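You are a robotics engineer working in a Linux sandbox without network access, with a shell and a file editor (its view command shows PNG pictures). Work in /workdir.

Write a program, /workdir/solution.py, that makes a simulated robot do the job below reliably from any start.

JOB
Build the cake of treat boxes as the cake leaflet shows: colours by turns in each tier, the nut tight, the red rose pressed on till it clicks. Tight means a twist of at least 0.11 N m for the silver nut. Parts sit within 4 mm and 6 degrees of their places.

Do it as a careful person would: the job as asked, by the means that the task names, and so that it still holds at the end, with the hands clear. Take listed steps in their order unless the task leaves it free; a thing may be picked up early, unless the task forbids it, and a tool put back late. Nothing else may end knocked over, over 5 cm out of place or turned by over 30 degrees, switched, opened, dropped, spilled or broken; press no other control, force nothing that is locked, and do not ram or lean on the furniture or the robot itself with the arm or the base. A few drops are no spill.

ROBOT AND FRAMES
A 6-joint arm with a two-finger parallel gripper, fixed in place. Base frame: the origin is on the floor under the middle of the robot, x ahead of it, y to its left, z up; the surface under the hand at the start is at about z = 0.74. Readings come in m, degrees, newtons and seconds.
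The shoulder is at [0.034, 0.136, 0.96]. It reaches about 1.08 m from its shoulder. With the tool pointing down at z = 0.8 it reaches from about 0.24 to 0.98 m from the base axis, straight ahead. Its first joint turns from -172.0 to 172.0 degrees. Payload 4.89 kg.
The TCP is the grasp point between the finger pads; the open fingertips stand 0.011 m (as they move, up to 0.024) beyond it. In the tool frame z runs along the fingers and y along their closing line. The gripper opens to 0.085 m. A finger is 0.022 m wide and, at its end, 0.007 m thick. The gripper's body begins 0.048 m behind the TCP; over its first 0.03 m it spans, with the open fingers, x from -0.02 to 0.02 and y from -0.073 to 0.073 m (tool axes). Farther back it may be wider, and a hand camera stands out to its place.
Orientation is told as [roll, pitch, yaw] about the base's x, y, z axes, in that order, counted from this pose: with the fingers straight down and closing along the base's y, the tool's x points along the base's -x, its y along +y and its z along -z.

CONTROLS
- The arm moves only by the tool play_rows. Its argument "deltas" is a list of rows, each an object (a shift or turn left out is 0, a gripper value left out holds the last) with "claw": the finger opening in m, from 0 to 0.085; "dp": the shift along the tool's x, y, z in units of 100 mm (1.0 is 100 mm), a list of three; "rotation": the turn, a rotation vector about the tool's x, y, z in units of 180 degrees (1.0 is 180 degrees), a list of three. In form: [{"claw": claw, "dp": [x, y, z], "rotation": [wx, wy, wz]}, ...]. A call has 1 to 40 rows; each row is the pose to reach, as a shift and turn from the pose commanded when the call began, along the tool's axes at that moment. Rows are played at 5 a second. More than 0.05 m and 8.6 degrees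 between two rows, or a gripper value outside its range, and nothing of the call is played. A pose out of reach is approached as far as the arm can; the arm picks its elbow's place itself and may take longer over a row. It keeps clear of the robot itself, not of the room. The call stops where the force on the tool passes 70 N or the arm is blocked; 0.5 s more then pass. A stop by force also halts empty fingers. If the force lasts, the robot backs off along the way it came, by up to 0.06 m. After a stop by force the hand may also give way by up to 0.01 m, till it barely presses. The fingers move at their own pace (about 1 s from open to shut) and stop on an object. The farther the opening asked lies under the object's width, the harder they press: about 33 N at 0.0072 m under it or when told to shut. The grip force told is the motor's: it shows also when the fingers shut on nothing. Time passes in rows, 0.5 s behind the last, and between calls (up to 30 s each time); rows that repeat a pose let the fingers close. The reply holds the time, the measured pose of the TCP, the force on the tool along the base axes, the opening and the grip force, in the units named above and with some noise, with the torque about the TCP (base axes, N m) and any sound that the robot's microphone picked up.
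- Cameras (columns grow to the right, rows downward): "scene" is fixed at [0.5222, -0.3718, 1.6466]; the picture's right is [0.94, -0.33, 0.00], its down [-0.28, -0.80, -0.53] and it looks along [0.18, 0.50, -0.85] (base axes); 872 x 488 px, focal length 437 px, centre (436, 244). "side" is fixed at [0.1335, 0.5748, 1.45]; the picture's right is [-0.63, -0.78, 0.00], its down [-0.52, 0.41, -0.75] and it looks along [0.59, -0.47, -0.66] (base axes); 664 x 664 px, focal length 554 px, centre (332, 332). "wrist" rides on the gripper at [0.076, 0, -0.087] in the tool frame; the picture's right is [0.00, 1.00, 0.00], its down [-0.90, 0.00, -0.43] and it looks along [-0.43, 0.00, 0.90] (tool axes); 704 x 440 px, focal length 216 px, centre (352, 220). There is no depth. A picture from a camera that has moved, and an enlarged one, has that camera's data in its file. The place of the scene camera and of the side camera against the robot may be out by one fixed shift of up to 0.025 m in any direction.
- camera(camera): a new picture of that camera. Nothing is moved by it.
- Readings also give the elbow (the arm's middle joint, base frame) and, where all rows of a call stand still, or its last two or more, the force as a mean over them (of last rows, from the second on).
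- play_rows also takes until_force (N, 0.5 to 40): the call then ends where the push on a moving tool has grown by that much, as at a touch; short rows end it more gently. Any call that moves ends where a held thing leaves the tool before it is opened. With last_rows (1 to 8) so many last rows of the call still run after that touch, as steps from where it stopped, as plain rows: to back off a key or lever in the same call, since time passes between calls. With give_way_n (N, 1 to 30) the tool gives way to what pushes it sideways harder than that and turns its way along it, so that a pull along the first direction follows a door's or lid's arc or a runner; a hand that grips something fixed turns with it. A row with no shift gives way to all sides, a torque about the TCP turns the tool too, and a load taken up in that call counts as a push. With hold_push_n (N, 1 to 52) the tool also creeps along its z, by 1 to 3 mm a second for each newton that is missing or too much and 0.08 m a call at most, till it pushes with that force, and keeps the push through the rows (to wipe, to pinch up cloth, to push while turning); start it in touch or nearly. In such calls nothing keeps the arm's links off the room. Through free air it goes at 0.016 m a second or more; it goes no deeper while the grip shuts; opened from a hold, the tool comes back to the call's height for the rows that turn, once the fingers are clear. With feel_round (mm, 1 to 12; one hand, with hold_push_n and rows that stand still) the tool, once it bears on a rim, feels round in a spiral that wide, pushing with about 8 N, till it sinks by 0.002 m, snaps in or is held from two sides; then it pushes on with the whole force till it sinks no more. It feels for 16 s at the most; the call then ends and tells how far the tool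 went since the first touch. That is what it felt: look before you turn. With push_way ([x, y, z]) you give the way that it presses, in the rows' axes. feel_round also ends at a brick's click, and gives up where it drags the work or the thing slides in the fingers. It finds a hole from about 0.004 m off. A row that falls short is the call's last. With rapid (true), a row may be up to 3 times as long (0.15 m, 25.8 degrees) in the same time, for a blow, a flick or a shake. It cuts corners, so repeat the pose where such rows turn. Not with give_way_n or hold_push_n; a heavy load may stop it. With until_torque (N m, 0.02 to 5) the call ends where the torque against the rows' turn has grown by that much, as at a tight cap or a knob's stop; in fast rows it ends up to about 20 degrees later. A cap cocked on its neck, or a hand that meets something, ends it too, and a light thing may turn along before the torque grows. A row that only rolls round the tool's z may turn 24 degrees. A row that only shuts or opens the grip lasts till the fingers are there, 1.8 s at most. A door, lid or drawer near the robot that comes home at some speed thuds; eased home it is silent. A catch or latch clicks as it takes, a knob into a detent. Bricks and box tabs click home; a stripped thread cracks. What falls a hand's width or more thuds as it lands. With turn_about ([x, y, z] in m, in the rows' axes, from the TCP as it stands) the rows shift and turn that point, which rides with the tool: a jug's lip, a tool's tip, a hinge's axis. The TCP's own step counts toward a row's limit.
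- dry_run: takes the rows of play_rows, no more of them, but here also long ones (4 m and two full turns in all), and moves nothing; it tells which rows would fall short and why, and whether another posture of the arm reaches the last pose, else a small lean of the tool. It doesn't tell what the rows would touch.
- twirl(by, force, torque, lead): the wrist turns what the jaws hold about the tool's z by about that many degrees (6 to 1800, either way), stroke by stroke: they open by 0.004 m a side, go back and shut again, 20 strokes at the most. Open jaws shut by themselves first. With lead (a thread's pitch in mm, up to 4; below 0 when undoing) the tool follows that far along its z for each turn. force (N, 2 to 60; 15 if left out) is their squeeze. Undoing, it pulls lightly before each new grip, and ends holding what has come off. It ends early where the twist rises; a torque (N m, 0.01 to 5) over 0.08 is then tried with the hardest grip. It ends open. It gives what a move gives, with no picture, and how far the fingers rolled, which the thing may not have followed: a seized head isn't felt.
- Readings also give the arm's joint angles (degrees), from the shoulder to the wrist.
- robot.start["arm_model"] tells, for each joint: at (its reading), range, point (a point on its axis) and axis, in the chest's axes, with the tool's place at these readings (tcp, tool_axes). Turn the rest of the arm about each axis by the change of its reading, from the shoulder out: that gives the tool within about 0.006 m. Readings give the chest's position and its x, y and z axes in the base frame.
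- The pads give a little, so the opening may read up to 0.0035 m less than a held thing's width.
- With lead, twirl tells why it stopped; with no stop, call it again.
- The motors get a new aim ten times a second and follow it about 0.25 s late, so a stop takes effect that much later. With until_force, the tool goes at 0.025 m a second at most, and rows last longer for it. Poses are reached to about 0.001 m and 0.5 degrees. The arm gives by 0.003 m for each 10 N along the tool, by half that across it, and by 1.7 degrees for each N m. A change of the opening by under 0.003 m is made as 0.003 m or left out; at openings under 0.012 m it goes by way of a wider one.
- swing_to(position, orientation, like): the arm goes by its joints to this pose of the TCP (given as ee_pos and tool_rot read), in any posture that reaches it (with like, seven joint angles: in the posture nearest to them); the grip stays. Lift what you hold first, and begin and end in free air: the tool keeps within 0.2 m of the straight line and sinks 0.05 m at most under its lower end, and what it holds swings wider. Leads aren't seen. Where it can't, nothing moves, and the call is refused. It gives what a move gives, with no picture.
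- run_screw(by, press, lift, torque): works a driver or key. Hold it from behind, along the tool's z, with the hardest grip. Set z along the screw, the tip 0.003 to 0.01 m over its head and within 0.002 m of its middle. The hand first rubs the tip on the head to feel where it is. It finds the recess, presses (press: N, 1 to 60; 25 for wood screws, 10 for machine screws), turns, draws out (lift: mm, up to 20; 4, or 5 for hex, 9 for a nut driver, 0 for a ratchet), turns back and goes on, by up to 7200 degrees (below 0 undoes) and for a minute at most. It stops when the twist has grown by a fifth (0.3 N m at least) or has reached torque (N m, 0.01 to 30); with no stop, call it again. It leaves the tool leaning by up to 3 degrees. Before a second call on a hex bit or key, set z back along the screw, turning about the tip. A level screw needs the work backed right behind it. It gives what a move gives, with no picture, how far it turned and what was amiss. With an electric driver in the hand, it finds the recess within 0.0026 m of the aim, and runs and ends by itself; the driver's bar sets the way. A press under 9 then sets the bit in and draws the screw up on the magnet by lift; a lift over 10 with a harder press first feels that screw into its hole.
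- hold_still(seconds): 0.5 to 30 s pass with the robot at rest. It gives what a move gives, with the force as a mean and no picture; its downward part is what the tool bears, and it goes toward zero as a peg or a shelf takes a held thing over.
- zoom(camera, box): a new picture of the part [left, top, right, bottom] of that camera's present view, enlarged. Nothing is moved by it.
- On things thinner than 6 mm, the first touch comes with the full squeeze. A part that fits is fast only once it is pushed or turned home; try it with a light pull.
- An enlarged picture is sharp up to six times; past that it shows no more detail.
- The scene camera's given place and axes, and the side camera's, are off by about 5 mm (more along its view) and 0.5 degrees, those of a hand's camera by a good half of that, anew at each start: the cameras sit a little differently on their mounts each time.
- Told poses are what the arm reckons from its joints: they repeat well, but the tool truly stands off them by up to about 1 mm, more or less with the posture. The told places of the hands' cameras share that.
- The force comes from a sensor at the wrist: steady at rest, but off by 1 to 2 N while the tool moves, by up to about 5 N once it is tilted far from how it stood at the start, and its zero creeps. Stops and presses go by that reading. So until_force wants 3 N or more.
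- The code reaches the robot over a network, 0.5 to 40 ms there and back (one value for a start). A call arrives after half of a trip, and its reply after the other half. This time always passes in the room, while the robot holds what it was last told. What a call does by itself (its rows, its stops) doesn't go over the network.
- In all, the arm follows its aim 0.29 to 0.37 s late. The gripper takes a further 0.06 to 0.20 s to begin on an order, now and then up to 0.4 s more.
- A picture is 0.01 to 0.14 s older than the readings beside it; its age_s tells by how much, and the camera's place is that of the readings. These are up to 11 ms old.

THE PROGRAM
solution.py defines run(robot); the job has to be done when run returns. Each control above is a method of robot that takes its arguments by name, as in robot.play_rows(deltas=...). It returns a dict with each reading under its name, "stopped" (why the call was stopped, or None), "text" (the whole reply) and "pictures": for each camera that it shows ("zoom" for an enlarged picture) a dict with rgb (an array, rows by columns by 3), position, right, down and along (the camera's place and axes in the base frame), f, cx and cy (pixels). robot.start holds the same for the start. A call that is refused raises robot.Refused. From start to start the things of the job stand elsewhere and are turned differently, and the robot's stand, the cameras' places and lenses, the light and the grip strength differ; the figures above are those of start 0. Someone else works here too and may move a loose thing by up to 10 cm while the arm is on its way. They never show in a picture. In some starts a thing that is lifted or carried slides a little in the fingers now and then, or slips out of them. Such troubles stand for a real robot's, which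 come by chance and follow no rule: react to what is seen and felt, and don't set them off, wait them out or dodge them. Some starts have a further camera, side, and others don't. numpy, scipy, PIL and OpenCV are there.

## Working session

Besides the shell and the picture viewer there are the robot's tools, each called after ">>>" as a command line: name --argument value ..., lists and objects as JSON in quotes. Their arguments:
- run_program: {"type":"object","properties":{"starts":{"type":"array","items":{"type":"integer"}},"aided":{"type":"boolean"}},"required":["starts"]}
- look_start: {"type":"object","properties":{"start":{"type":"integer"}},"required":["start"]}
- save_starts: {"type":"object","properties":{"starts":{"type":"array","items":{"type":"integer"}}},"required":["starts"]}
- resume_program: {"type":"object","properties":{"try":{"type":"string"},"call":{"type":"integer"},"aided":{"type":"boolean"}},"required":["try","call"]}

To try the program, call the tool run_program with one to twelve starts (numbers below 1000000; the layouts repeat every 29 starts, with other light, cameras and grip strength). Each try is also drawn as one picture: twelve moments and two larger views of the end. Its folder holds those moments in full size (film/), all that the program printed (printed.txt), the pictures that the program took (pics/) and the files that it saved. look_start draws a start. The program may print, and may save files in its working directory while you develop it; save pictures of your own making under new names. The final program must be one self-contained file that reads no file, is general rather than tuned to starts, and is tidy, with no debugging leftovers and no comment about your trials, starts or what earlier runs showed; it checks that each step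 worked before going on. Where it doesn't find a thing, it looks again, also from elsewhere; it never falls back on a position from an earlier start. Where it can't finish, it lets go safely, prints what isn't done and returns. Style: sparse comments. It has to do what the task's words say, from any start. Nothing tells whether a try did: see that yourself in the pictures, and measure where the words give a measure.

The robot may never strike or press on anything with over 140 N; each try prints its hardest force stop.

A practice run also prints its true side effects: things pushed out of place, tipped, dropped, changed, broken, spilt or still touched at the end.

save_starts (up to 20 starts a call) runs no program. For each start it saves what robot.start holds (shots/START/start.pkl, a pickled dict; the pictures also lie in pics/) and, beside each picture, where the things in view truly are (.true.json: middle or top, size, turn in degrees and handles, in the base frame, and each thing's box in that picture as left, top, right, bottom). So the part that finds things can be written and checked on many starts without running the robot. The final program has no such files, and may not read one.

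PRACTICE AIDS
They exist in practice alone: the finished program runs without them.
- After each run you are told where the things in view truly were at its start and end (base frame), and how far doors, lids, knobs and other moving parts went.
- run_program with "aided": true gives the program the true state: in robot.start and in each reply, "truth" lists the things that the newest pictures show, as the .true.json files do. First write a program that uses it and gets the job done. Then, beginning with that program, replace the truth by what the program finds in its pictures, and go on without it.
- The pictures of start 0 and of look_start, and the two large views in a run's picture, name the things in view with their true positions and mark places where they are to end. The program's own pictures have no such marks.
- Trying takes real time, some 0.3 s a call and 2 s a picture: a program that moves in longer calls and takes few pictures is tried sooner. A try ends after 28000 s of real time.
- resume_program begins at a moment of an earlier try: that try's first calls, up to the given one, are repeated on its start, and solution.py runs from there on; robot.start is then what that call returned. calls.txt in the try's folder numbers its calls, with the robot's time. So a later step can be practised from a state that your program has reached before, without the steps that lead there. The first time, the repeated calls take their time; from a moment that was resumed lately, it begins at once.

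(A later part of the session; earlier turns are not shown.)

>>> run_program --starts '[6,7,11,13,14,15,17,2]'

```text
start 6: the program ran to its end; ended at 23 s after 16 calls; force stops 0; side effects: none; picture: runs/005_start6/film.png
truly, at the start (base frame, m): cake column middle [0.642, 0.195, 0.771], turned 175.0 degrees; small cake plate middle [0.944, -0.115, 0.775], turned -163.0 degrees; large blue wedge box middle [0.928, 0.243, 0.777], turned -173.0 degrees; large pink wedge box middle [0.824, 0.241, 0.777], turned 171.0 degrees; large blue wedge box middle [0.667, 0.265, 0.777], turned 86.0 degrees; large pink wedge box middle [0.928, 0.334, 0.777], turned 176.0 degrees; large blue wedge box middle [0.824, 0.336, 0.777], turned -170.0 degrees; large pink wedge box middle [0.719, 0.386, 0.777], turned -51.0 degrees; large blue wedge box middle [0.99, 0.446, 0.777], turned -142.0 degrees; large pink wedge box middle [0.857, 0.445, 0.777], turned -136.0 degrees; small green wedge box middle [0.79, -0.084, 0.772], turned -173.0 degrees; small cream wedge box middle [0.79, -0.173, 0.772], turned 171.0 degrees; small green wedge box middle [0.868, -0.243, 0.772], turned -125.0 degrees; small cream wedge box middle [0.685, -0.049, 0.772], turned -22.0 degrees; small green wedge box middle [0.709, -0.135, 0.772], turned -149.0 degrees; small cream wedge box middle [0.743, -0.261, 0.772], turned -2.0 degrees
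truly, at the end (base frame, m): cake column middle [0.642, 0.195, 0.771], turned 175.0 degrees; small cake plate middle [0.944, -0.115, 0.775], turned -163.0 degrees; large blue wedge box middle [0.928, 0.243, 0.777], turned -173.0 degrees; large pink wedge box middle [0.824, 0.241, 0.777], turned 171.0 degrees; large blue wedge box middle [0.667, 0.265, 0.777], turned 86.0 degrees; large pink wedge box middle [0.928, 0.334, 0.777], turned 176.0 degrees; large blue wedge box middle [0.824, 0.336, 0.777], turned -170.0 degrees; large pink wedge box middle [0.719, 0.386, 0.777], turned -51.0 degrees; large blue wedge box middle [0.99, 0.446, 0.777], turned -142.0 degrees; large pink wedge box middle [0.857, 0.445, 0.777], turned -136.0 degrees; small green wedge box middle [0.79, -0.084, 0.772], turned -173.0 degrees; small cream wedge box middle [0.79, -0.173, 0.772], turned 171.0 degrees; small green wedge box middle [0.868, -0.243, 0.772], turned -125.0 degrees; small cream wedge box middle [0.685, -0.049, 0.772], turned -22.0 degrees; small green wedge box middle [0.709, -0.135, 0.772], turned -149.0 degrees; small cream wedge box middle [0.743, -0.261, 0.772], turned -2.0 degrees

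start 7: the program ran to its end; ended at 24 s after 16 calls; force stops 0; side effects: none; picture: runs/005_start7/film.png
truly, at the start (base frame, m): cake column middle [0.478, 0.119, 0.761], turned -54.0 degrees; small cake plate middle [0.778, -0.218, 0.775], turned 148.0 degrees; large blue wedge box middle [0.778, 0.193, 0.777], turned -173.0 degrees; large pink wedge box middle [0.674, 0.191, 0.777], turned 171.0 degrees; large blue wedge box middle [0.499, 0.208, 0.777], turned 6.0 degrees; large pink wedge box middle [0.778, 0.283, 0.777], turned 176.0 degrees; large blue wedge box middle [0.674, 0.285, 0.777], turned -170.0 degrees; large pink wedge box middle [0.517, 0.303, 0.777], turned 105.0 degrees; large blue wedge box middle [0.778, 0.375, 0.777], turned 171.0 degrees; large pink wedge box middle [0.674, 0.376, 0.777], turned -177.0 degrees; small green wedge box middle [0.616, -0.163, 0.772], turned -178.0 degrees; small cream wedge box middle [0.657, -0.242, 0.772], turned 103.0 degrees; small green wedge box middle [0.61, -0.345, 0.772], turned 15.0 degrees; small cream wedge box middle [0.555, -0.135, 0.772], turned 176.0 degrees; small green wedge box middle [0.536, -0.245, 0.772], turned 138.0 degrees; small cream wedge box middle [0.533, -0.328, 0.772], turned 84.0 degrees
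truly, at the end (base frame, m): cake column middle [0.478, 0.119, 0.761], turned -54.0 degrees; small cake plate middle [0.778, -0.218, 0.775], turned 148.0 degrees; large blue wedge box middle [0.778, 0.193, 0.777], turned -173.0 degrees; large pink wedge box middle [0.674, 0.191, 0.777], turned 171.0 degrees; large blue wedge box middle [0.499, 0.208, 0.777], turned 6.0 degrees; large pink wedge box middle [0.778, 0.283, 0.777], turned 176.0 degrees; large blue wedge box middle [0.674, 0.285, 0.777], turned -170.0 degrees; large pink wedge box middle [0.517, 0.303, 0.777], turned 105.0 degrees; large blue wedge box middle [0.778, 0.375, 0.777], turned 171.0 degrees; large pink wedge box middle [0.674, 0.376, 0.777], turned -177.0 degrees; small green wedge box middle [0.616, -0.163, 0.772], turned -178.0 degrees; small cream wedge box middle [0.657, -0.242, 0.772], turned 103.0 degrees; small green wedge box middle [0.61, -0.345, 0.772], turned 15.0 degrees; small cream wedge box middle [0.555, -0.135, 0.772], turned 176.0 degrees; small green wedge box middle [0.536, -0.245, 0.772], turned 138.0 degrees; small cream wedge box middle [0.533, -0.328, 0.772], turned 84.0 degrees

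start 11: the program ran to its end; ended at 22 s after 16 calls; force stops 0; side effects: none; picture: runs/005_start11/film.png
truly, at the start (base frame, m): cake column middle [0.688, 0.409, 0.771], turned -163.0 degrees; small cake plate middle [0.889, -0.211, 0.775], turned -79.0 degrees; large blue wedge box middle [0.891, 0.234, 0.777], turned 36.0 degrees; large pink wedge box middle [0.774, 0.241, 0.777], turned 171.0 degrees; large blue wedge box middle [0.613, 0.218, 0.777], turned 177.0 degrees; large pink wedge box middle [0.878, 0.334, 0.777], turned 176.0 degrees; large blue wedge box middle [0.774, 0.336, 0.777], turned -170.0 degrees; large pink wedge box middle [0.615, 0.378, 0.777], turned 173.0 degrees; large blue wedge box middle [0.878, 0.425, 0.777], turned 171.0 degrees; large pink wedge box middle [0.774, 0.427, 0.777], turned -177.0 degrees; small green wedge box middle [0.721, -0.098, 0.772], turned 0.0 degrees; small cream wedge box middle [0.67, -0.191, 0.772], turned 64.0 degrees; small green wedge box middle [0.768, -0.26, 0.772], turned 129.0 degrees; small cream wedge box middle [0.655, -0.085, 0.772], turned 176.0 degrees; small green wedge box middle [0.575, -0.185, 0.769], turned 142.0 degrees; small cream wedge box middle [0.655, -0.276, 0.772], turned -103.0 degrees
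truly, at the end (base frame, m): cake column middle [0.688, 0.409, 0.771], turned -163.0 degrees; small cake plate middle [0.889, -0.211, 0.775], turned -79.0 degrees; large blue wedge box middle [0.891, 0.234, 0.777], turned 36.0 degrees; large pink wedge box middle [0.774, 0.241, 0.777], turned 171.0 degrees; large blue wedge box middle [0.613, 0.218, 0.777], turned 177.0 degrees; large pink wedge box middle [0.878, 0.334, 0.777], turned 176.0 degrees; large blue wedge box middle [0.774, 0.336, 0.777], turned -170.0 degrees; large pink wedge box middle [0.615, 0.378, 0.777], turned 173.0 degrees; large blue wedge box middle [0.878, 0.425, 0.777], turned 171.0 degrees; large pink wedge box middle [0.774, 0.427, 0.777], turned -177.0 degrees; small green wedge box middle [0.721, -0.098, 0.772], turned 0.0 degrees; small cream wedge box middle [0.67, -0.191, 0.772], turned 64.0 degrees; small green wedge box middle [0.768, -0.26, 0.772], turned 129.0 degrees; small cream wedge box middle [0.655, -0.085, 0.772], turned 176.0 degrees; small green wedge box middle [0.575, -0.185, 0.769], turned 142.0 degrees; small cream wedge box middle [0.655, -0.276, 0.772], turned -103.0 degrees

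start 13: the program ran to its end; ended at 24 s after 16 calls; force stops 0; side effects: none; picture: runs/005_start13/film.png
truly, at the start (base frame, m): cake column middle [0.563, 0.319, 0.749], turned 88.0 degrees; small cake plate middle [0.897, -0.244, 0.775], turned 111.0 degrees; large blue wedge box middle [0.878, 0.193, 0.777], turned -173.0 degrees; large pink wedge box middle [0.774, 0.191, 0.777], turned 171.0 degrees; large blue wedge box middle [0.609, 0.19, 0.777], turned -48.0 degrees; large pink wedge box middle [0.904, 0.285, 0.777], turned -1.0 degrees; large blue wedge box middle [0.774, 0.286, 0.777], turned -170.0 degrees; large pink wedge box middle [0.663, 0.309, 0.777], turned 35.0 degrees; large blue wedge box middle [0.878, 0.375, 0.777], turned 171.0 degrees; large pink wedge box middle [0.774, 0.377, 0.777], turned -177.0 degrees; small green wedge box middle [0.74, -0.134, 0.772], turned -173.0 degrees; small cream wedge box middle [0.74, -0.223, 0.772], turned 171.0 degrees; small green wedge box middle [0.74, -0.311, 0.772], turned -177.0 degrees; small cream wedge box middle [0.669, -0.166, 0.772], turned 2.0 degrees; small green wedge box middle [0.571, -0.221, 0.769], turned -147.0 degrees; small cream wedge box middle [0.677, -0.326, 0.772], turned 176.0 degrees
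truly, at the end (base frame, m): cake column middle [0.563, 0.319, 0.749], turned 88.0 degrees; small cake plate middle [0.897, -0.244, 0.775], turned 111.0 degrees; large blue wedge box middle [0.878, 0.193, 0.777], turned -173.0 degrees; large pink wedge box middle [0.774, 0.191, 0.777], turned 171.0 degrees; large blue wedge box middle [0.609, 0.19, 0.777], turned -48.0 degrees; large pink wedge box middle [0.904, 0.285, 0.777], turned -1.0 degrees; large blue wedge box middle [0.774, 0.286, 0.777], turned -170.0 degrees; large pink wedge box middle [0.663, 0.309, 0.777], turned 35.0 degrees; large blue wedge box middle [0.878, 0.375, 0.777], turned 171.0 degrees; large pink wedge box middle [0.774, 0.377, 0.777], turned -177.0 degrees; small green wedge box middle [0.74, -0.134, 0.772], turned -173.0 degrees; small cream wedge box middle [0.74, -0.223, 0.772], turned 171.0 degrees; small green wedge box middle [0.74, -0.311, 0.772], turned -177.0 degrees; small cream wedge box middle [0.669, -0.166, 0.772], turned 2.0 degrees; small green wedge box middle [0.571, -0.221, 0.769], turned -147.0 degrees; small cream wedge box middle [0.677, -0.326, 0.772], turned 176.0 degrees

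start 14: the program ran to its end; ended at 24 s after 16 calls; force stops 0; side effects: none; picture: runs/005_start14/film.png
truly, at the start (base frame, m): cake column middle [0.595, 0.246, 0.771], turned -43.0 degrees; small cake plate middle [0.889, -0.134, 0.775], turned -119.0 degrees; large blue wedge box middle [0.878, 0.243, 0.777], turned -173.0 degrees; large pink wedge box middle [0.774, 0.241, 0.777], turned 171.0 degrees; large blue wedge box middle [0.67, 0.242, 0.777], turned -177.0 degrees; large pink wedge box middle [0.878, 0.333, 0.777], turned 176.0 degrees; large blue wedge box middle [0.774, 0.335, 0.777], turned -170.0 degrees; large pink wedge box middle [0.67, 0.329, 0.777], turned -100.0 degrees; large blue wedge box middle [0.878, 0.425, 0.777], turned 171.0 degrees; large pink wedge box middle [0.764, 0.444, 0.777], turned -63.0 degrees; small green wedge box middle [0.74, -0.085, 0.772], turned -173.0 degrees; small cream wedge box middle [0.74, -0.174, 0.772], turned 171.0 degrees; small green wedge box middle [0.77, -0.279, 0.772], turned 38.0 degrees; small cream wedge box middle [0.623, -0.045, 0.772], turned 51.0 degrees; small green wedge box middle [0.599, -0.205, 0.772], turned -16.0 degrees; small cream wedge box middle [0.601, -0.287, 0.772], turned 106.0 degrees
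truly, at the end (base frame, m): cake column middle [0.595, 0.246, 0.771], turned -43.0 degrees; small cake plate middle [0.889, -0.134, 0.775], turned -119.0 degrees; large blue wedge box middle [0.878, 0.243, 0.777], turned -173.0 degrees; large pink wedge box middle [0.774, 0.241, 0.777], turned 171.0 degrees; large blue wedge box middle [0.67, 0.242, 0.777], turned -177.0 degrees; large pink wedge box middle [0.878, 0.333, 0.777], turned 176.0 degrees; large blue wedge box middle [0.774, 0.335, 0.777], turned -170.0 degrees; large pink wedge box middle [0.67, 0.329, 0.777], turned -100.0 degrees; large blue wedge box middle [0.878, 0.425, 0.777], turned 171.0 degrees; large pink wedge box middle [0.764, 0.444, 0.777], turned -63.0 degrees; small green wedge box middle [0.74, -0.085, 0.772], turned -173.0 degrees; small cream wedge box middle [0.74, -0.174, 0.772], turned 171.0 degrees; small green wedge box middle [0.77, -0.279, 0.772], turned 38.0 degrees; small cream wedge box middle [0.623, -0.045, 0.772], turned 51.0 degrees; small green wedge box middle [0.599, -0.205, 0.772], turned -16.0 degrees; small cream wedge box middle [0.601, -0.287, 0.772], turned 106.0 degrees

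start 15: the program ran to its end; ended at 22 s after 16 calls; force stops 0; side effects: none; picture: runs/005_start15/film.png
truly, at the start (base frame, m): cake column middle [0.491, 0.084, 0.771], turned 109.0 degrees; small cake plate middle [0.761, -0.222, 0.775], turned 131.0 degrees; large blue wedge box middle [0.778, 0.143, 0.777], turned -173.0 degrees; large pink wedge box middle [0.674, 0.141, 0.777], turned 171.0 degrees; large blue wedge box middle [0.558, 0.183, 0.777], turned -167.0 degrees; large pink wedge box middle [0.807, 0.236, 0.777], turned 14.0 degrees; large blue wedge box middle [0.674, 0.236, 0.777], turned -170.0 degrees; large pink wedge box middle [0.556, 0.308, 0.777], turned -94.0 degrees; large blue wedge box middle [0.778, 0.325, 0.777], turned 171.0 degrees; large pink wedge box middle [0.674, 0.327, 0.777], turned -177.0 degrees; small green wedge box middle [0.606, -0.177, 0.772], turned -107.0 degrees; small cream wedge box middle [0.64, -0.273, 0.772], turned 171.0 degrees; small green wedge box middle [0.682, -0.348, 0.772], turned 81.0 degrees; small cream wedge box middle [0.49, -0.182, 0.772], turned -115.0 degrees; small green wedge box middle [0.473, -0.313, 0.768], turned 20.0 degrees; small cream wedge box middle [0.564, -0.371, 0.772], turned -47.0 degrees
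truly, at the end (base frame, m): cake column middle [0.491, 0.084, 0.771], turned 109.0 degrees; small cake plate middle [0.761, -0.222, 0.775], turned 131.0 degrees; large blue wedge box middle [0.778, 0.143, 0.777], turned -173.0 degrees; large pink wedge box middle [0.674, 0.141, 0.777], turned 171.0 degrees; large blue wedge box middle [0.558, 0.183, 0.777], turned -167.0 degrees; large pink wedge box middle [0.807, 0.236, 0.777], turned 14.0 degrees; large blue wedge box middle [0.674, 0.236, 0.777], turned -170.0 degrees; large pink wedge box middle [0.556, 0.308, 0.777], turned -94.0 degrees; large blue wedge box middle [0.778, 0.325, 0.777], turned 171.0 degrees; large pink wedge box middle [0.674, 0.327, 0.777], turned -177.0 degrees; small green wedge box middle [0.606, -0.177, 0.772], turned -107.0 degrees; small cream wedge box middle [0.64, -0.273, 0.772], turned 171.0 degrees; small green wedge box middle [0.682, -0.348, 0.772], turned 81.0 degrees; small cream wedge box middle [0.49, -0.182, 0.772], turned -115.0 degrees; small green wedge box middle [0.473, -0.313, 0.768], turned 20.0 degrees; small cream wedge box middle [0.564, -0.371, 0.772], turned -47.0 degrees

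start 17: the program ran to its end; ended at 25 s after 16 calls; force stops 0; side effects: none; picture: runs/005_start17/film.png
truly, at the start (base frame, m): cake column middle [0.494, 0.403, 0.771], turned 153.0 degrees; small cake plate middle [0.785, -0.082, 0.775], turned -176.0 degrees; large blue wedge box middle [0.798, 0.278, 0.777], turned 32.0 degrees; large pink wedge box middle [0.674, 0.291, 0.777], turned 171.0 degrees; large blue wedge box middle [0.541, 0.281, 0.777], turned 153.0 degrees; large pink wedge box middle [0.778, 0.383, 0.777], turned 176.0 degrees; large blue wedge box middle [0.674, 0.385, 0.777], turned -170.0 degrees; large pink wedge box middle [0.57, 0.385, 0.777], turned -173.0 degrees; large blue wedge box middle [0.783, 0.49, 0.777], turned -31.0 degrees; large pink wedge box middle [0.674, 0.476, 0.777], turned -177.0 degrees; small green wedge box middle [0.646, -0.03, 0.772], turned 120.0 degrees; small cream wedge box middle [0.677, -0.109, 0.772], turned 21.0 degrees; small green wedge box middle [0.675, -0.224, 0.772], turned -49.0 degrees; small cream wedge box middle [0.555, -0.035, 0.772], turned 176.0 degrees; small green wedge box middle [0.475, -0.084, 0.769], turned -112.0 degrees; small cream wedge box middle [0.517, -0.195, 0.772], turned -56.0 degrees
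truly, at the end (base frame, m): cake column middle [0.494, 0.403, 0.771], turned 153.0 degrees; small cake plate middle [0.785, -0.082, 0.775], turned -176.0 degrees; large blue wedge box middle [0.798, 0.278, 0.777], turned 32.0 degrees; large pink wedge box middle [0.674, 0.291, 0.777], turned 171.0 degrees; large blue wedge box middle [0.541, 0.281, 0.777], turned 153.0 degrees; large pink wedge box middle [0.778, 0.383, 0.777], turned 176.0 degrees; large blue wedge box middle [0.674, 0.385, 0.777], turned -170.0 degrees; large pink wedge box middle [0.57, 0.385, 0.777], turned -173.0 degrees; large blue wedge box middle [0.783, 0.49, 0.777], turned -31.0 degrees; large pink wedge box middle [0.674, 0.476, 0.777], turned -177.0 degrees; small green wedge box middle [0.646, -0.03, 0.772], turned 120.0 degrees; small cream wedge box middle [0.677, -0.109, 0.772], turned 21.0 degrees; small green wedge box middle [0.675, -0.224, 0.772], turned -49.0 degrees; small cream wedge box middle [0.555, -0.035, 0.772], turned 176.0 degrees; small green wedge box middle [0.475, -0.084, 0.769], turned -112.0 degrees; small cream wedge box middle [0.517, -0.195, 0.772], turned -56.0 degrees

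start 2: the program ran to its end; ended at 23 s after 16 calls; force stops 0; side effects: none; picture: runs/005_start2/film.png
truly, at the start (base frame, m): cake column middle [0.465, 0.115, 0.771], turned -9.0 degrees; small cake plate middle [0.763, -0.225, 0.775], turned 80.0 degrees; large blue wedge box middle [0.728, 0.193, 0.777], turned -173.0 degrees; large pink wedge box middle [0.624, 0.191, 0.777], turned 171.0 degrees; large blue wedge box middle [0.454, 0.185, 0.777], turned 37.0 degrees; large pink wedge box middle [0.728, 0.284, 0.777], turned 176.0 degrees; large blue wedge box middle [0.624, 0.286, 0.777], turned -170.0 degrees; large pink wedge box middle [0.468, 0.29, 0.777], turned 70.0 degrees; large blue wedge box middle [0.769, 0.379, 0.777], turned 109.0 degrees; large pink wedge box middle [0.538, 0.385, 0.777], turned -5.0 degrees; small green wedge box middle [0.634, -0.108, 0.772], turned -71.0 degrees; small cream wedge box middle [0.59, -0.223, 0.772], turned 171.0 degrees; small green wedge box middle [0.629, -0.323, 0.772], turned -89.0 degrees; small cream wedge box middle [0.454, -0.13, 0.772], turned -111.0 degrees; small green wedge box middle [0.505, -0.222, 0.772], turned -170.0 degrees; small cream wedge box middle [0.506, -0.322, 0.772], turned -145.0 degrees
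truly, at the end (base frame, m): cake column middle [0.465, 0.115, 0.771], turned -9.0 degrees; small cake plate middle [0.763, -0.225, 0.775], turned 80.0 degrees; large blue wedge box middle [0.728, 0.193, 0.777], turned -173.0 degrees; large pink wedge box middle [0.624, 0.191, 0.777], turned 171.0 degrees; large blue wedge box middle [0.454, 0.185, 0.777], turned 37.0 degrees; large pink wedge box middle [0.728, 0.284, 0.777], turned 176.0 degrees; large blue wedge box middle [0.624, 0.286, 0.777], turned -170.0 degrees; large pink wedge box middle [0.468, 0.29, 0.777], turned 70.0 degrees; large blue wedge box middle [0.769, 0.379, 0.777], turned 109.0 degrees; large pink wedge box middle [0.538, 0.385, 0.777], turned -5.0 degrees; small green wedge box middle [0.634, -0.108, 0.772], turned -71.0 degrees; small cream wedge box middle [0.59, -0.223, 0.772], turned 171.0 degrees; small green wedge box middle [0.629, -0.323, 0.772], turned -89.0 degrees; small cream wedge box middle [0.454, -0.13, 0.772], turned -111.0 degrees; small green wedge box middle [0.505, -0.222, 0.772], turned -170.0 degrees; small cream wedge box middle [0.506, -0.322, 0.772], turned -145.0 degrees
```

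```bash
cd /workdir; ls runs; cat runs/*_start6/out.txt runs/*_start13/out.txt
```

```text
002_start0
003_start0
004_start0
005_start11
005_start13
005_start14
005_start15
005_start17
005_start2
005_start6
005_start7
0.8170058750736747 0.1339435 0.09997319640783726 0.24209999999999998 [ 6.000e-02 -1.000e-04  9.601e-01]
[ 0.63816176 -0.30985359] [0.97565051 0.47482913] [-0.12293369 -0.09672774]
[0.84422148 0.08169382 0.75019537] 0.9502697
[0.81136648 0.33471659 1.09236072] 5.0 [14.7, 46.1, 0.0, 33.4, 84.4, 90.0, 14.8]
[0.83930418 0.08233777 1.0908992 ] 0.0 [-3.8, 41.8, 0.0, 39.9, 81.9, 89.9, -3.8]
[ 0.83930418 -0.17766223  1.0908992 ] 0.0 [-22.4, 45.6, 0.0, 33.2, 78.7, 90.2, -22.4]
[0.836462   0.1248362  0.96858801] [4.0, 43.1, 0.0, 57.1, 101.8, 104.9, 83.8]
[0.83675744 0.03849935 0.96858801] [-11.7, 39.8, 0.0, 62.4, 101.6, 75.1, -91.5]
0.8170717917363467 0.13401681999999998 0.09989799797793746 0.24209999999999998 [0.06   0.     0.9601]
[ 0.5484849  -0.36679456] [0.93302872 0.4255413 ] [-0.20096289 -0.04230399]
[0.79570887 0.02980691 0.7521605 ] 0.88228256
[0.77315486 0.28922337 1.0908992 ] 0.0 [12.0, 39.4, 0.0, 44.0, 83.3, 90.1, 11.9]
[0.77315486 0.02922337 1.0908992 ] 0.0 [-8.5, 29.4, 0.0, 59.9, 89.3, 90.0, -8.6]
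[ 0.77315486 -0.23077663  1.0908992 ] 0.0 [-28.3, 35.1, 0.0, 51.0, 86.3, 90.0, -28.0]
[0.78794939 0.07294928 0.97055314] [0.1, 34.7, 0.0, 71.7, 109.0, 105.0, 79.5]
[ 0.78824483 -0.01338756  0.97055314] [-16.7, 33.1, 0.0, 72.9, 104.5, 75.2, -96.7]
```

```bash
cd /workdir && ls . dev runs && cat dev/p1_geom.py
```

```text
.:
dev
pics
runs
shots
solution.py
start0

dev:
base0.py
dims.py
dims2.py
dims3.py
hook.py
mont.py
p1_geom.py
p2_vis.py
p3_arm.py
showlog.py
t_survey.py
tri.py
x0.pkl

runs:
002_start0
003_start0
004_start0
005_start11
005_start13
005_start14
005_start15
005_start17
005_start2
005_start6
005_start7
"""Builds the two-tier cake of treat boxes that the leaflet shows.

Parts are found and measured by fitting their edges to pictures of the hand camera.
Poses are 4 x 4 matrices in the base frame; lengths are in m, angles in radians.
"""
import itertools

import cv2
import numpy as np
from numpy.linalg import inv, norm
from scipy.spatial.transform import Rotation

MM = 0.001
DEG = np.pi / 180
X, Y, Z = np.eye(3)


# ---------------------------------------------------------------- poses

def rot(vector):
    return Rotation.from_rotvec(vector).as_matrix()


def rotvec(matrix):
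    return Rotation.from_matrix(matrix).as_rotvec()


def frame(p=(0, 0, 0), R=np.eye(3)):
    T = np.eye(4)
    T[:3, :3], T[:3, 3] = R, p
    return T


def apply(T, points):
    return points @ T[:3, :3].T + T[:3, 3]


def shifted(T, by):
    return frame(T[:3, 3] + by, T[:3, :3])


def wrap(angle):
    return (angle + np.pi) % (2 * np.pi) - np.pi


def flat(angle):
    return np.array([np.cos(angle), np.sin(angle), 0.0])


def swing(axis):
    """The smallest turn that takes the vertical to this axis, as a rotation vector."""
    across = np.array([-axis[1], axis[0], 0.0])
    return across * np.arctan2(norm(across), axis[2]) / norm(across) if norm(across) > 1e-9 else np.pi * X * (axis[2] < 0)


def tilt(T):
    return norm(swing(T[:3, 2]))


def yaw(T):
    level = rot(-swing(T[:3, 2])) @ T[:3, :3]
    return np.arctan2(level[1, 0], level[0, 0])


def apart(A, B):
    return norm(A[:2, 3] - B[:2, 3])


# ---------------------------------------------------------------- shapes

class Prism:
    """A convex prism along z, with sample points on the edges that show in a picture."""

    def __init__(self, outline, low, high, top=0.0, bottom=0.0, sides=0.0, rings=()):
        side = np.roll(outline, -1, 0) - outline
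        length = norm(side, axis=1)
        along = np.c_[side / length[:, None], np.zeros(len(side))]
        count = len(outline)
        self.normals = np.vstack([np.cross(along, Z), -Z, Z])
        self.offsets = np.r_[(self.normals[:count, :2] * outline).sum(1), -low, high]
        self.corners = np.vstack([np.c_[outline, np.full(count, z)] for z in (low, high)])
        ends = np.r_[0, np.cumsum(length)]
        step = np.clip(ends[-1] / 70, 1.6 * MM, 4.5 * MM)
        rows = []  # point, tangent, the two faces, sharp, weight
        for s in np.arange(step / 2, ends[-1], step):
            k = np.searchsorted(ends, s) - 1
            at = outline[k] + along[k, :2] * (s - ends[k])
            rows += [[*at, low, *along[k], k, count, 1, bottom], [*at, high, *along[k], k, count + 1, 1, top]]
        for k, z in itertools.product(range(count), np.arange(low + step / 2, high, step)):
            rows.append([*outline[k], z, *Z, k, (k - 1) % count, along[k] @ along[k - 1] < 0.9, sides])
        for radius, upper in rings:
            for a in np.linspace(0, 2 * np.pi, int(np.clip(radius / MM * 1.5, 24, 120)), endpoint=False):
                rows.append([*(radius * flat(a) + Z * (high if upper else low)), *flat(a + np.pi / 2),
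                             count + upper, count + upper, 1, 1.0])
        self.samples = np.array([row for row in rows if row[9] > 0], float).reshape(-1, 10)

    def edges(self, eye):
        s = self.samples
        height = self.normals @ eye - self.offsets
        a, b = height[s[:, 6].astype(int)], height[s[:, 7].astype(int)]
        return s[np.where(s[:, 8] > 0, np.maximum(a, b) > 0.07 * norm(eye), a * b < 0)]

    def hides(self, points, eye):
        start = points @ self.normals.T - self.offsets + 0.5 * MM
        rate = (eye - points) @ self.normals.T
        cross = -start / np.where(np.abs(rate) < 1e-12, 1e-12, rate)
        return np.where(rate < 0, cross, 0).max(1).clip(0) < np.where(rate >= 0, cross, 1).min(1).clip(None, 1)

    def distance(self, points):
        return (points @ self.normals.T - self.offsets).max(1)


def drum(radius, low, high, **drawn):
    angles = np.linspace(0, 2 * np.pi, 96 if radius > 0.03 else 40, endpoint=False)
    return Prism(radius * 1.0005 * np.c_[np.cos(angles), np.sin(angles)], low, high, **drawn)


def block(x, y, z):
    return Prism(np.array([[x[0], y[0]], [x[1], y[0]], [x[1], y[1]], [x[0], y[1]]]), *z)


class Kind:
    """A kind of part. Its origin is on its underside, below the place where it is gripped."""

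    def __init__(self, name, solids, patches, width=0.0, grip=0.0, trim=(), count=1, orbit=None):
        self.name, self.solids, self.trim, self.count = name, solids, list(trim), count
        self.width, self.grip = width, grip  # the width gripped and the fingertips' height
        self.orbit = orbit  # a box's origin is this far from the cake's axis; None for round parts
        self.patches = {colour: np.array(rows, float) for colour, rows in patches.items()}  # point, normal
        self.corners = np.vstack([solid.corners for solid in solids])
        self.height = self.corners[:, 2].max()
        self.middle = (self.corners.min(0) + self.corners.max(0)) / 2
        self.radius = norm(self.corners[:, :2], axis=1).max()

    def edges(self, eye):
        """Points, tangents and weights of the edges seen from eye, in the part's frame."""
        found = []
        for piece in self.solids + self.trim:
            s = piece.edges(eye)
            for other in self.solids:
                if other is not piece and len(s):
                    s = s[~other.hides(s[:, :3], eye)]
            found.append(s)
        s = np.vstack(found)
        return s[:, :3], s[:, 3:6], s[:, 9]

    def hides(self, points, eye):
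        return np.any([solid.hides(points, eye) for solid in self.solids], 0)

    def colours(self, eye):
        """For each colour, the points seen from eye that should show it."""
        seen = {}
        for colour, rows in self.patches.items():
            rows = rows[((eye - rows[:, :3]) * rows[:, 3:]).sum(1) > 0.25 * norm(eye)]
            points = rows[:, :3]
            points = points[~self.hides(points, eye)]
            if len(points):
                seen[colour] = points
        return seen

    def distance(self, points):
        return np.min([solid.distance(points) for solid in self.solids], 0)


def face_patch(radius, z, up=1, count=8):
    return [[*(radius * flat(a) + z * Z), *(up * Z)] for a in np.arange(count) * 2 * np.pi / count]


def wall_patch(radius, *heights):
    return [[*(radius * flat(a) + z * Z), *flat(a)] for a in np.arange(12) * np.pi / 6 for z in heights]


def wedge(name, colour, bloom, slices, outer, high, orbit, handle):
    half = np.pi / slices

    def outline(inset):
        gap, radius, tip = 0.45 * MM + inset, outer - inset, 9.75 * MM + inset
        reach = half - np.arcsin(gap / radius)
        nose = tip * np.tan(half) - gap / np.cos(half)
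        arc = [radius * flat(a)[:2] for a in np.linspace(-reach, reach, 15)]
        return np.array([[tip, -nose], *arc, [tip, nose]]) - [orbit, 0]

    body = Prism(outline(0.35 * MM), 0, high - 0.2 * MM, bottom=0.4, sides=0.4)
    lid = Prism(outline(0), high - 5 * MM, high, top=1.0)
    ribbon = Prism(outline(0.1 * MM), 0.3 * high, 0.3 * high + 6 * MM, top=0.3, bottom=0.3)
    ribbon.samples[:, 7] = ribbon.samples[:, 6]
    grid = np.array([[x, y, high - 2.5 * MM] for x in np.arange(-orbit, outer - orbit, outer / 14)
                     for y in np.arange(-5, 6) * outer / 14])
    grid = grid[(grid @ lid.normals[:-2].T - lid.offsets[:-2]).max(1) < -3 * MM]
    skin = [[x, y, high, *Z] for x, y, _ in grid if np.hypot(x, y) > handle + 4.5 * MM]
    skin += [[x, y, 0, *-Z] for x, y, _ in grid[::2]]
    for *at, _, face, _, _, _ in lid.samples[::4, [0, 1, 2, 6, 7, 8, 9]]:
        skin += [[*at, z * high, *lid.normals[int(face)]] for z in (0.15, 0.75)]
    marks = face_patch(0.5 * handle, high + 13 * MM, count=5) + wall_patch(handle, high + 7 * MM)
    return Kind(name, [body, lid, drum(handle + 0.5 * MM, high, high + 15 * MM)], {colour: skin, bloom: marks},
                2 * handle, high + 1.5 * MM, [ribbon], slices // 2, orbit)


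FLOOR, ROD_TOP, SMALL_FLOOR = 26 * MM, 144 * MM, 3 * MM

STAND = Kind("large plate", [drum(88 * MM, 22.5 * MM, 33 * MM, top=1.0, bottom=0.3), drum(3 * MM, FLOOR, ROD_TOP),
                             drum(60 * MM, 0, 22.5 * MM)],
             {"white": face_patch(70 * MM, 33 * MM, count=16) + face_patch(40 * MM, 33 * MM)})
COLUMN = Kind("column", [drum(9 * MM, 0, 43 * MM, top=1.0, bottom=0.5, sides=0.7,
                              rings=[(3.5 * MM, True), (3.5 * MM, False)])],
              {"white": face_patch(6.2 * MM, 43 * MM) + face_patch(6.2 * MM, 0, -1)
               + wall_patch(9 * MM, 6 * MM, 16 * MM, 27 * MM, 37 * MM)}, 18 * MM, 31 * MM)
PLATE = Kind("small plate", [drum(56 * MM, 0, 9 * MM, top=1.0, bottom=0.3),
                             drum(9 * MM, 9 * MM, 50 * MM, top=0.7, sides=0.3, rings=[(3.5 * MM, True)])],
             {"white": face_patch(42 * MM, 9 * MM, count=12) + face_patch(42 * MM, 0, -1, 12)
              + face_patch(6.2 * MM, 50 * MM)}, 18 * MM, 32 * MM)
NUT = Kind("silver nut", [drum(11.8 * MM, 0, 12 * MM, top=1.0, bottom=0.3, sides=0.2,
                               rings=[(3.3 * MM, True), (3.3 * MM, False)])],
           {"steel": face_patch(7.5 * MM, 12 * MM) + face_patch(7.5 * MM, 0, -1)}, 23.6 * MM, 2 * MM)
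ROSE = Kind("red rose", [drum(14 * MM, 0, 11 * MM, top=1.0, bottom=1.0, sides=1.0),
                         drum(14.4 * MM, 11 * MM, 26 * MM, top=0.4, sides=0.5)],
            {"red": face_patch(5 * MM, 26 * MM) + face_patch(11 * MM, 26 * MM) + wall_patch(14.4 * MM, 15 * MM, 21 * MM),
             "leaf": wall_patch(14 * MM, 3 * MM, 8 * MM) + face_patch(9 * MM, 0, -1)}, 28 * MM, 3 * MM)
PINK = wedge("large pink box", "pink", "red", 8, 82.3 * MM, 40 * MM, 68 * MM, 7.5 * MM)
BLUE = wedge("large blue box", "blue", "ivory", 8, 82.3 * MM, 40 * MM, 68 * MM, 7.5 * MM)
GREEN = wedge("small green box", "green", "coral", 6, 51.8 * MM, 30 * MM, 39 * MM, 6.5 * MM)
CREAM = wedge("small cream box", "cream", "navy", 6, 51.8 * MM, 30 * MM, 39 * MM, 6.5 * MM)

# Ranges of log(red / green) and log(blue / green), counted from the mat's colour.
COLOURS = {"mat": (-0.08, 0.05, -0.05, 0.07), "green": (-0.08, 0.09, -0.07, 0.05), "blue": (0.05, 0.22, 0.25, 0.55),
           "pink": (0.28, 0.75, 0.12, 0.28), "cream": (0.18, 0.33, -0.08, 0.06), "white": (0.1, 0.3, 0.02, 0.17),
           "ivory": (0.15, 0.45, -0.2, 0.17), "steel": (0.09, 0.4, -0.06, 0.18), "red": (0.8, 3.0, 0.0, 0.7),
           "coral": (0.5, 1.5, 0.05, 0.5), "navy": (-0.05, 0.35, 0.33, 1.5), "leaf": (-0.8, -0.1, -0.35, 0.05)}


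class Thing:
    def __init__(self, kind, pose, score=1.0):
        self.kind, self.pose, self.score = kind, pose, score

    @property
    def middle(self):
        return apply(self.pose, self.kind.middle)

    def distance(self, points):
        return self.kind.distance(apply(inv(self.pose), points))
```

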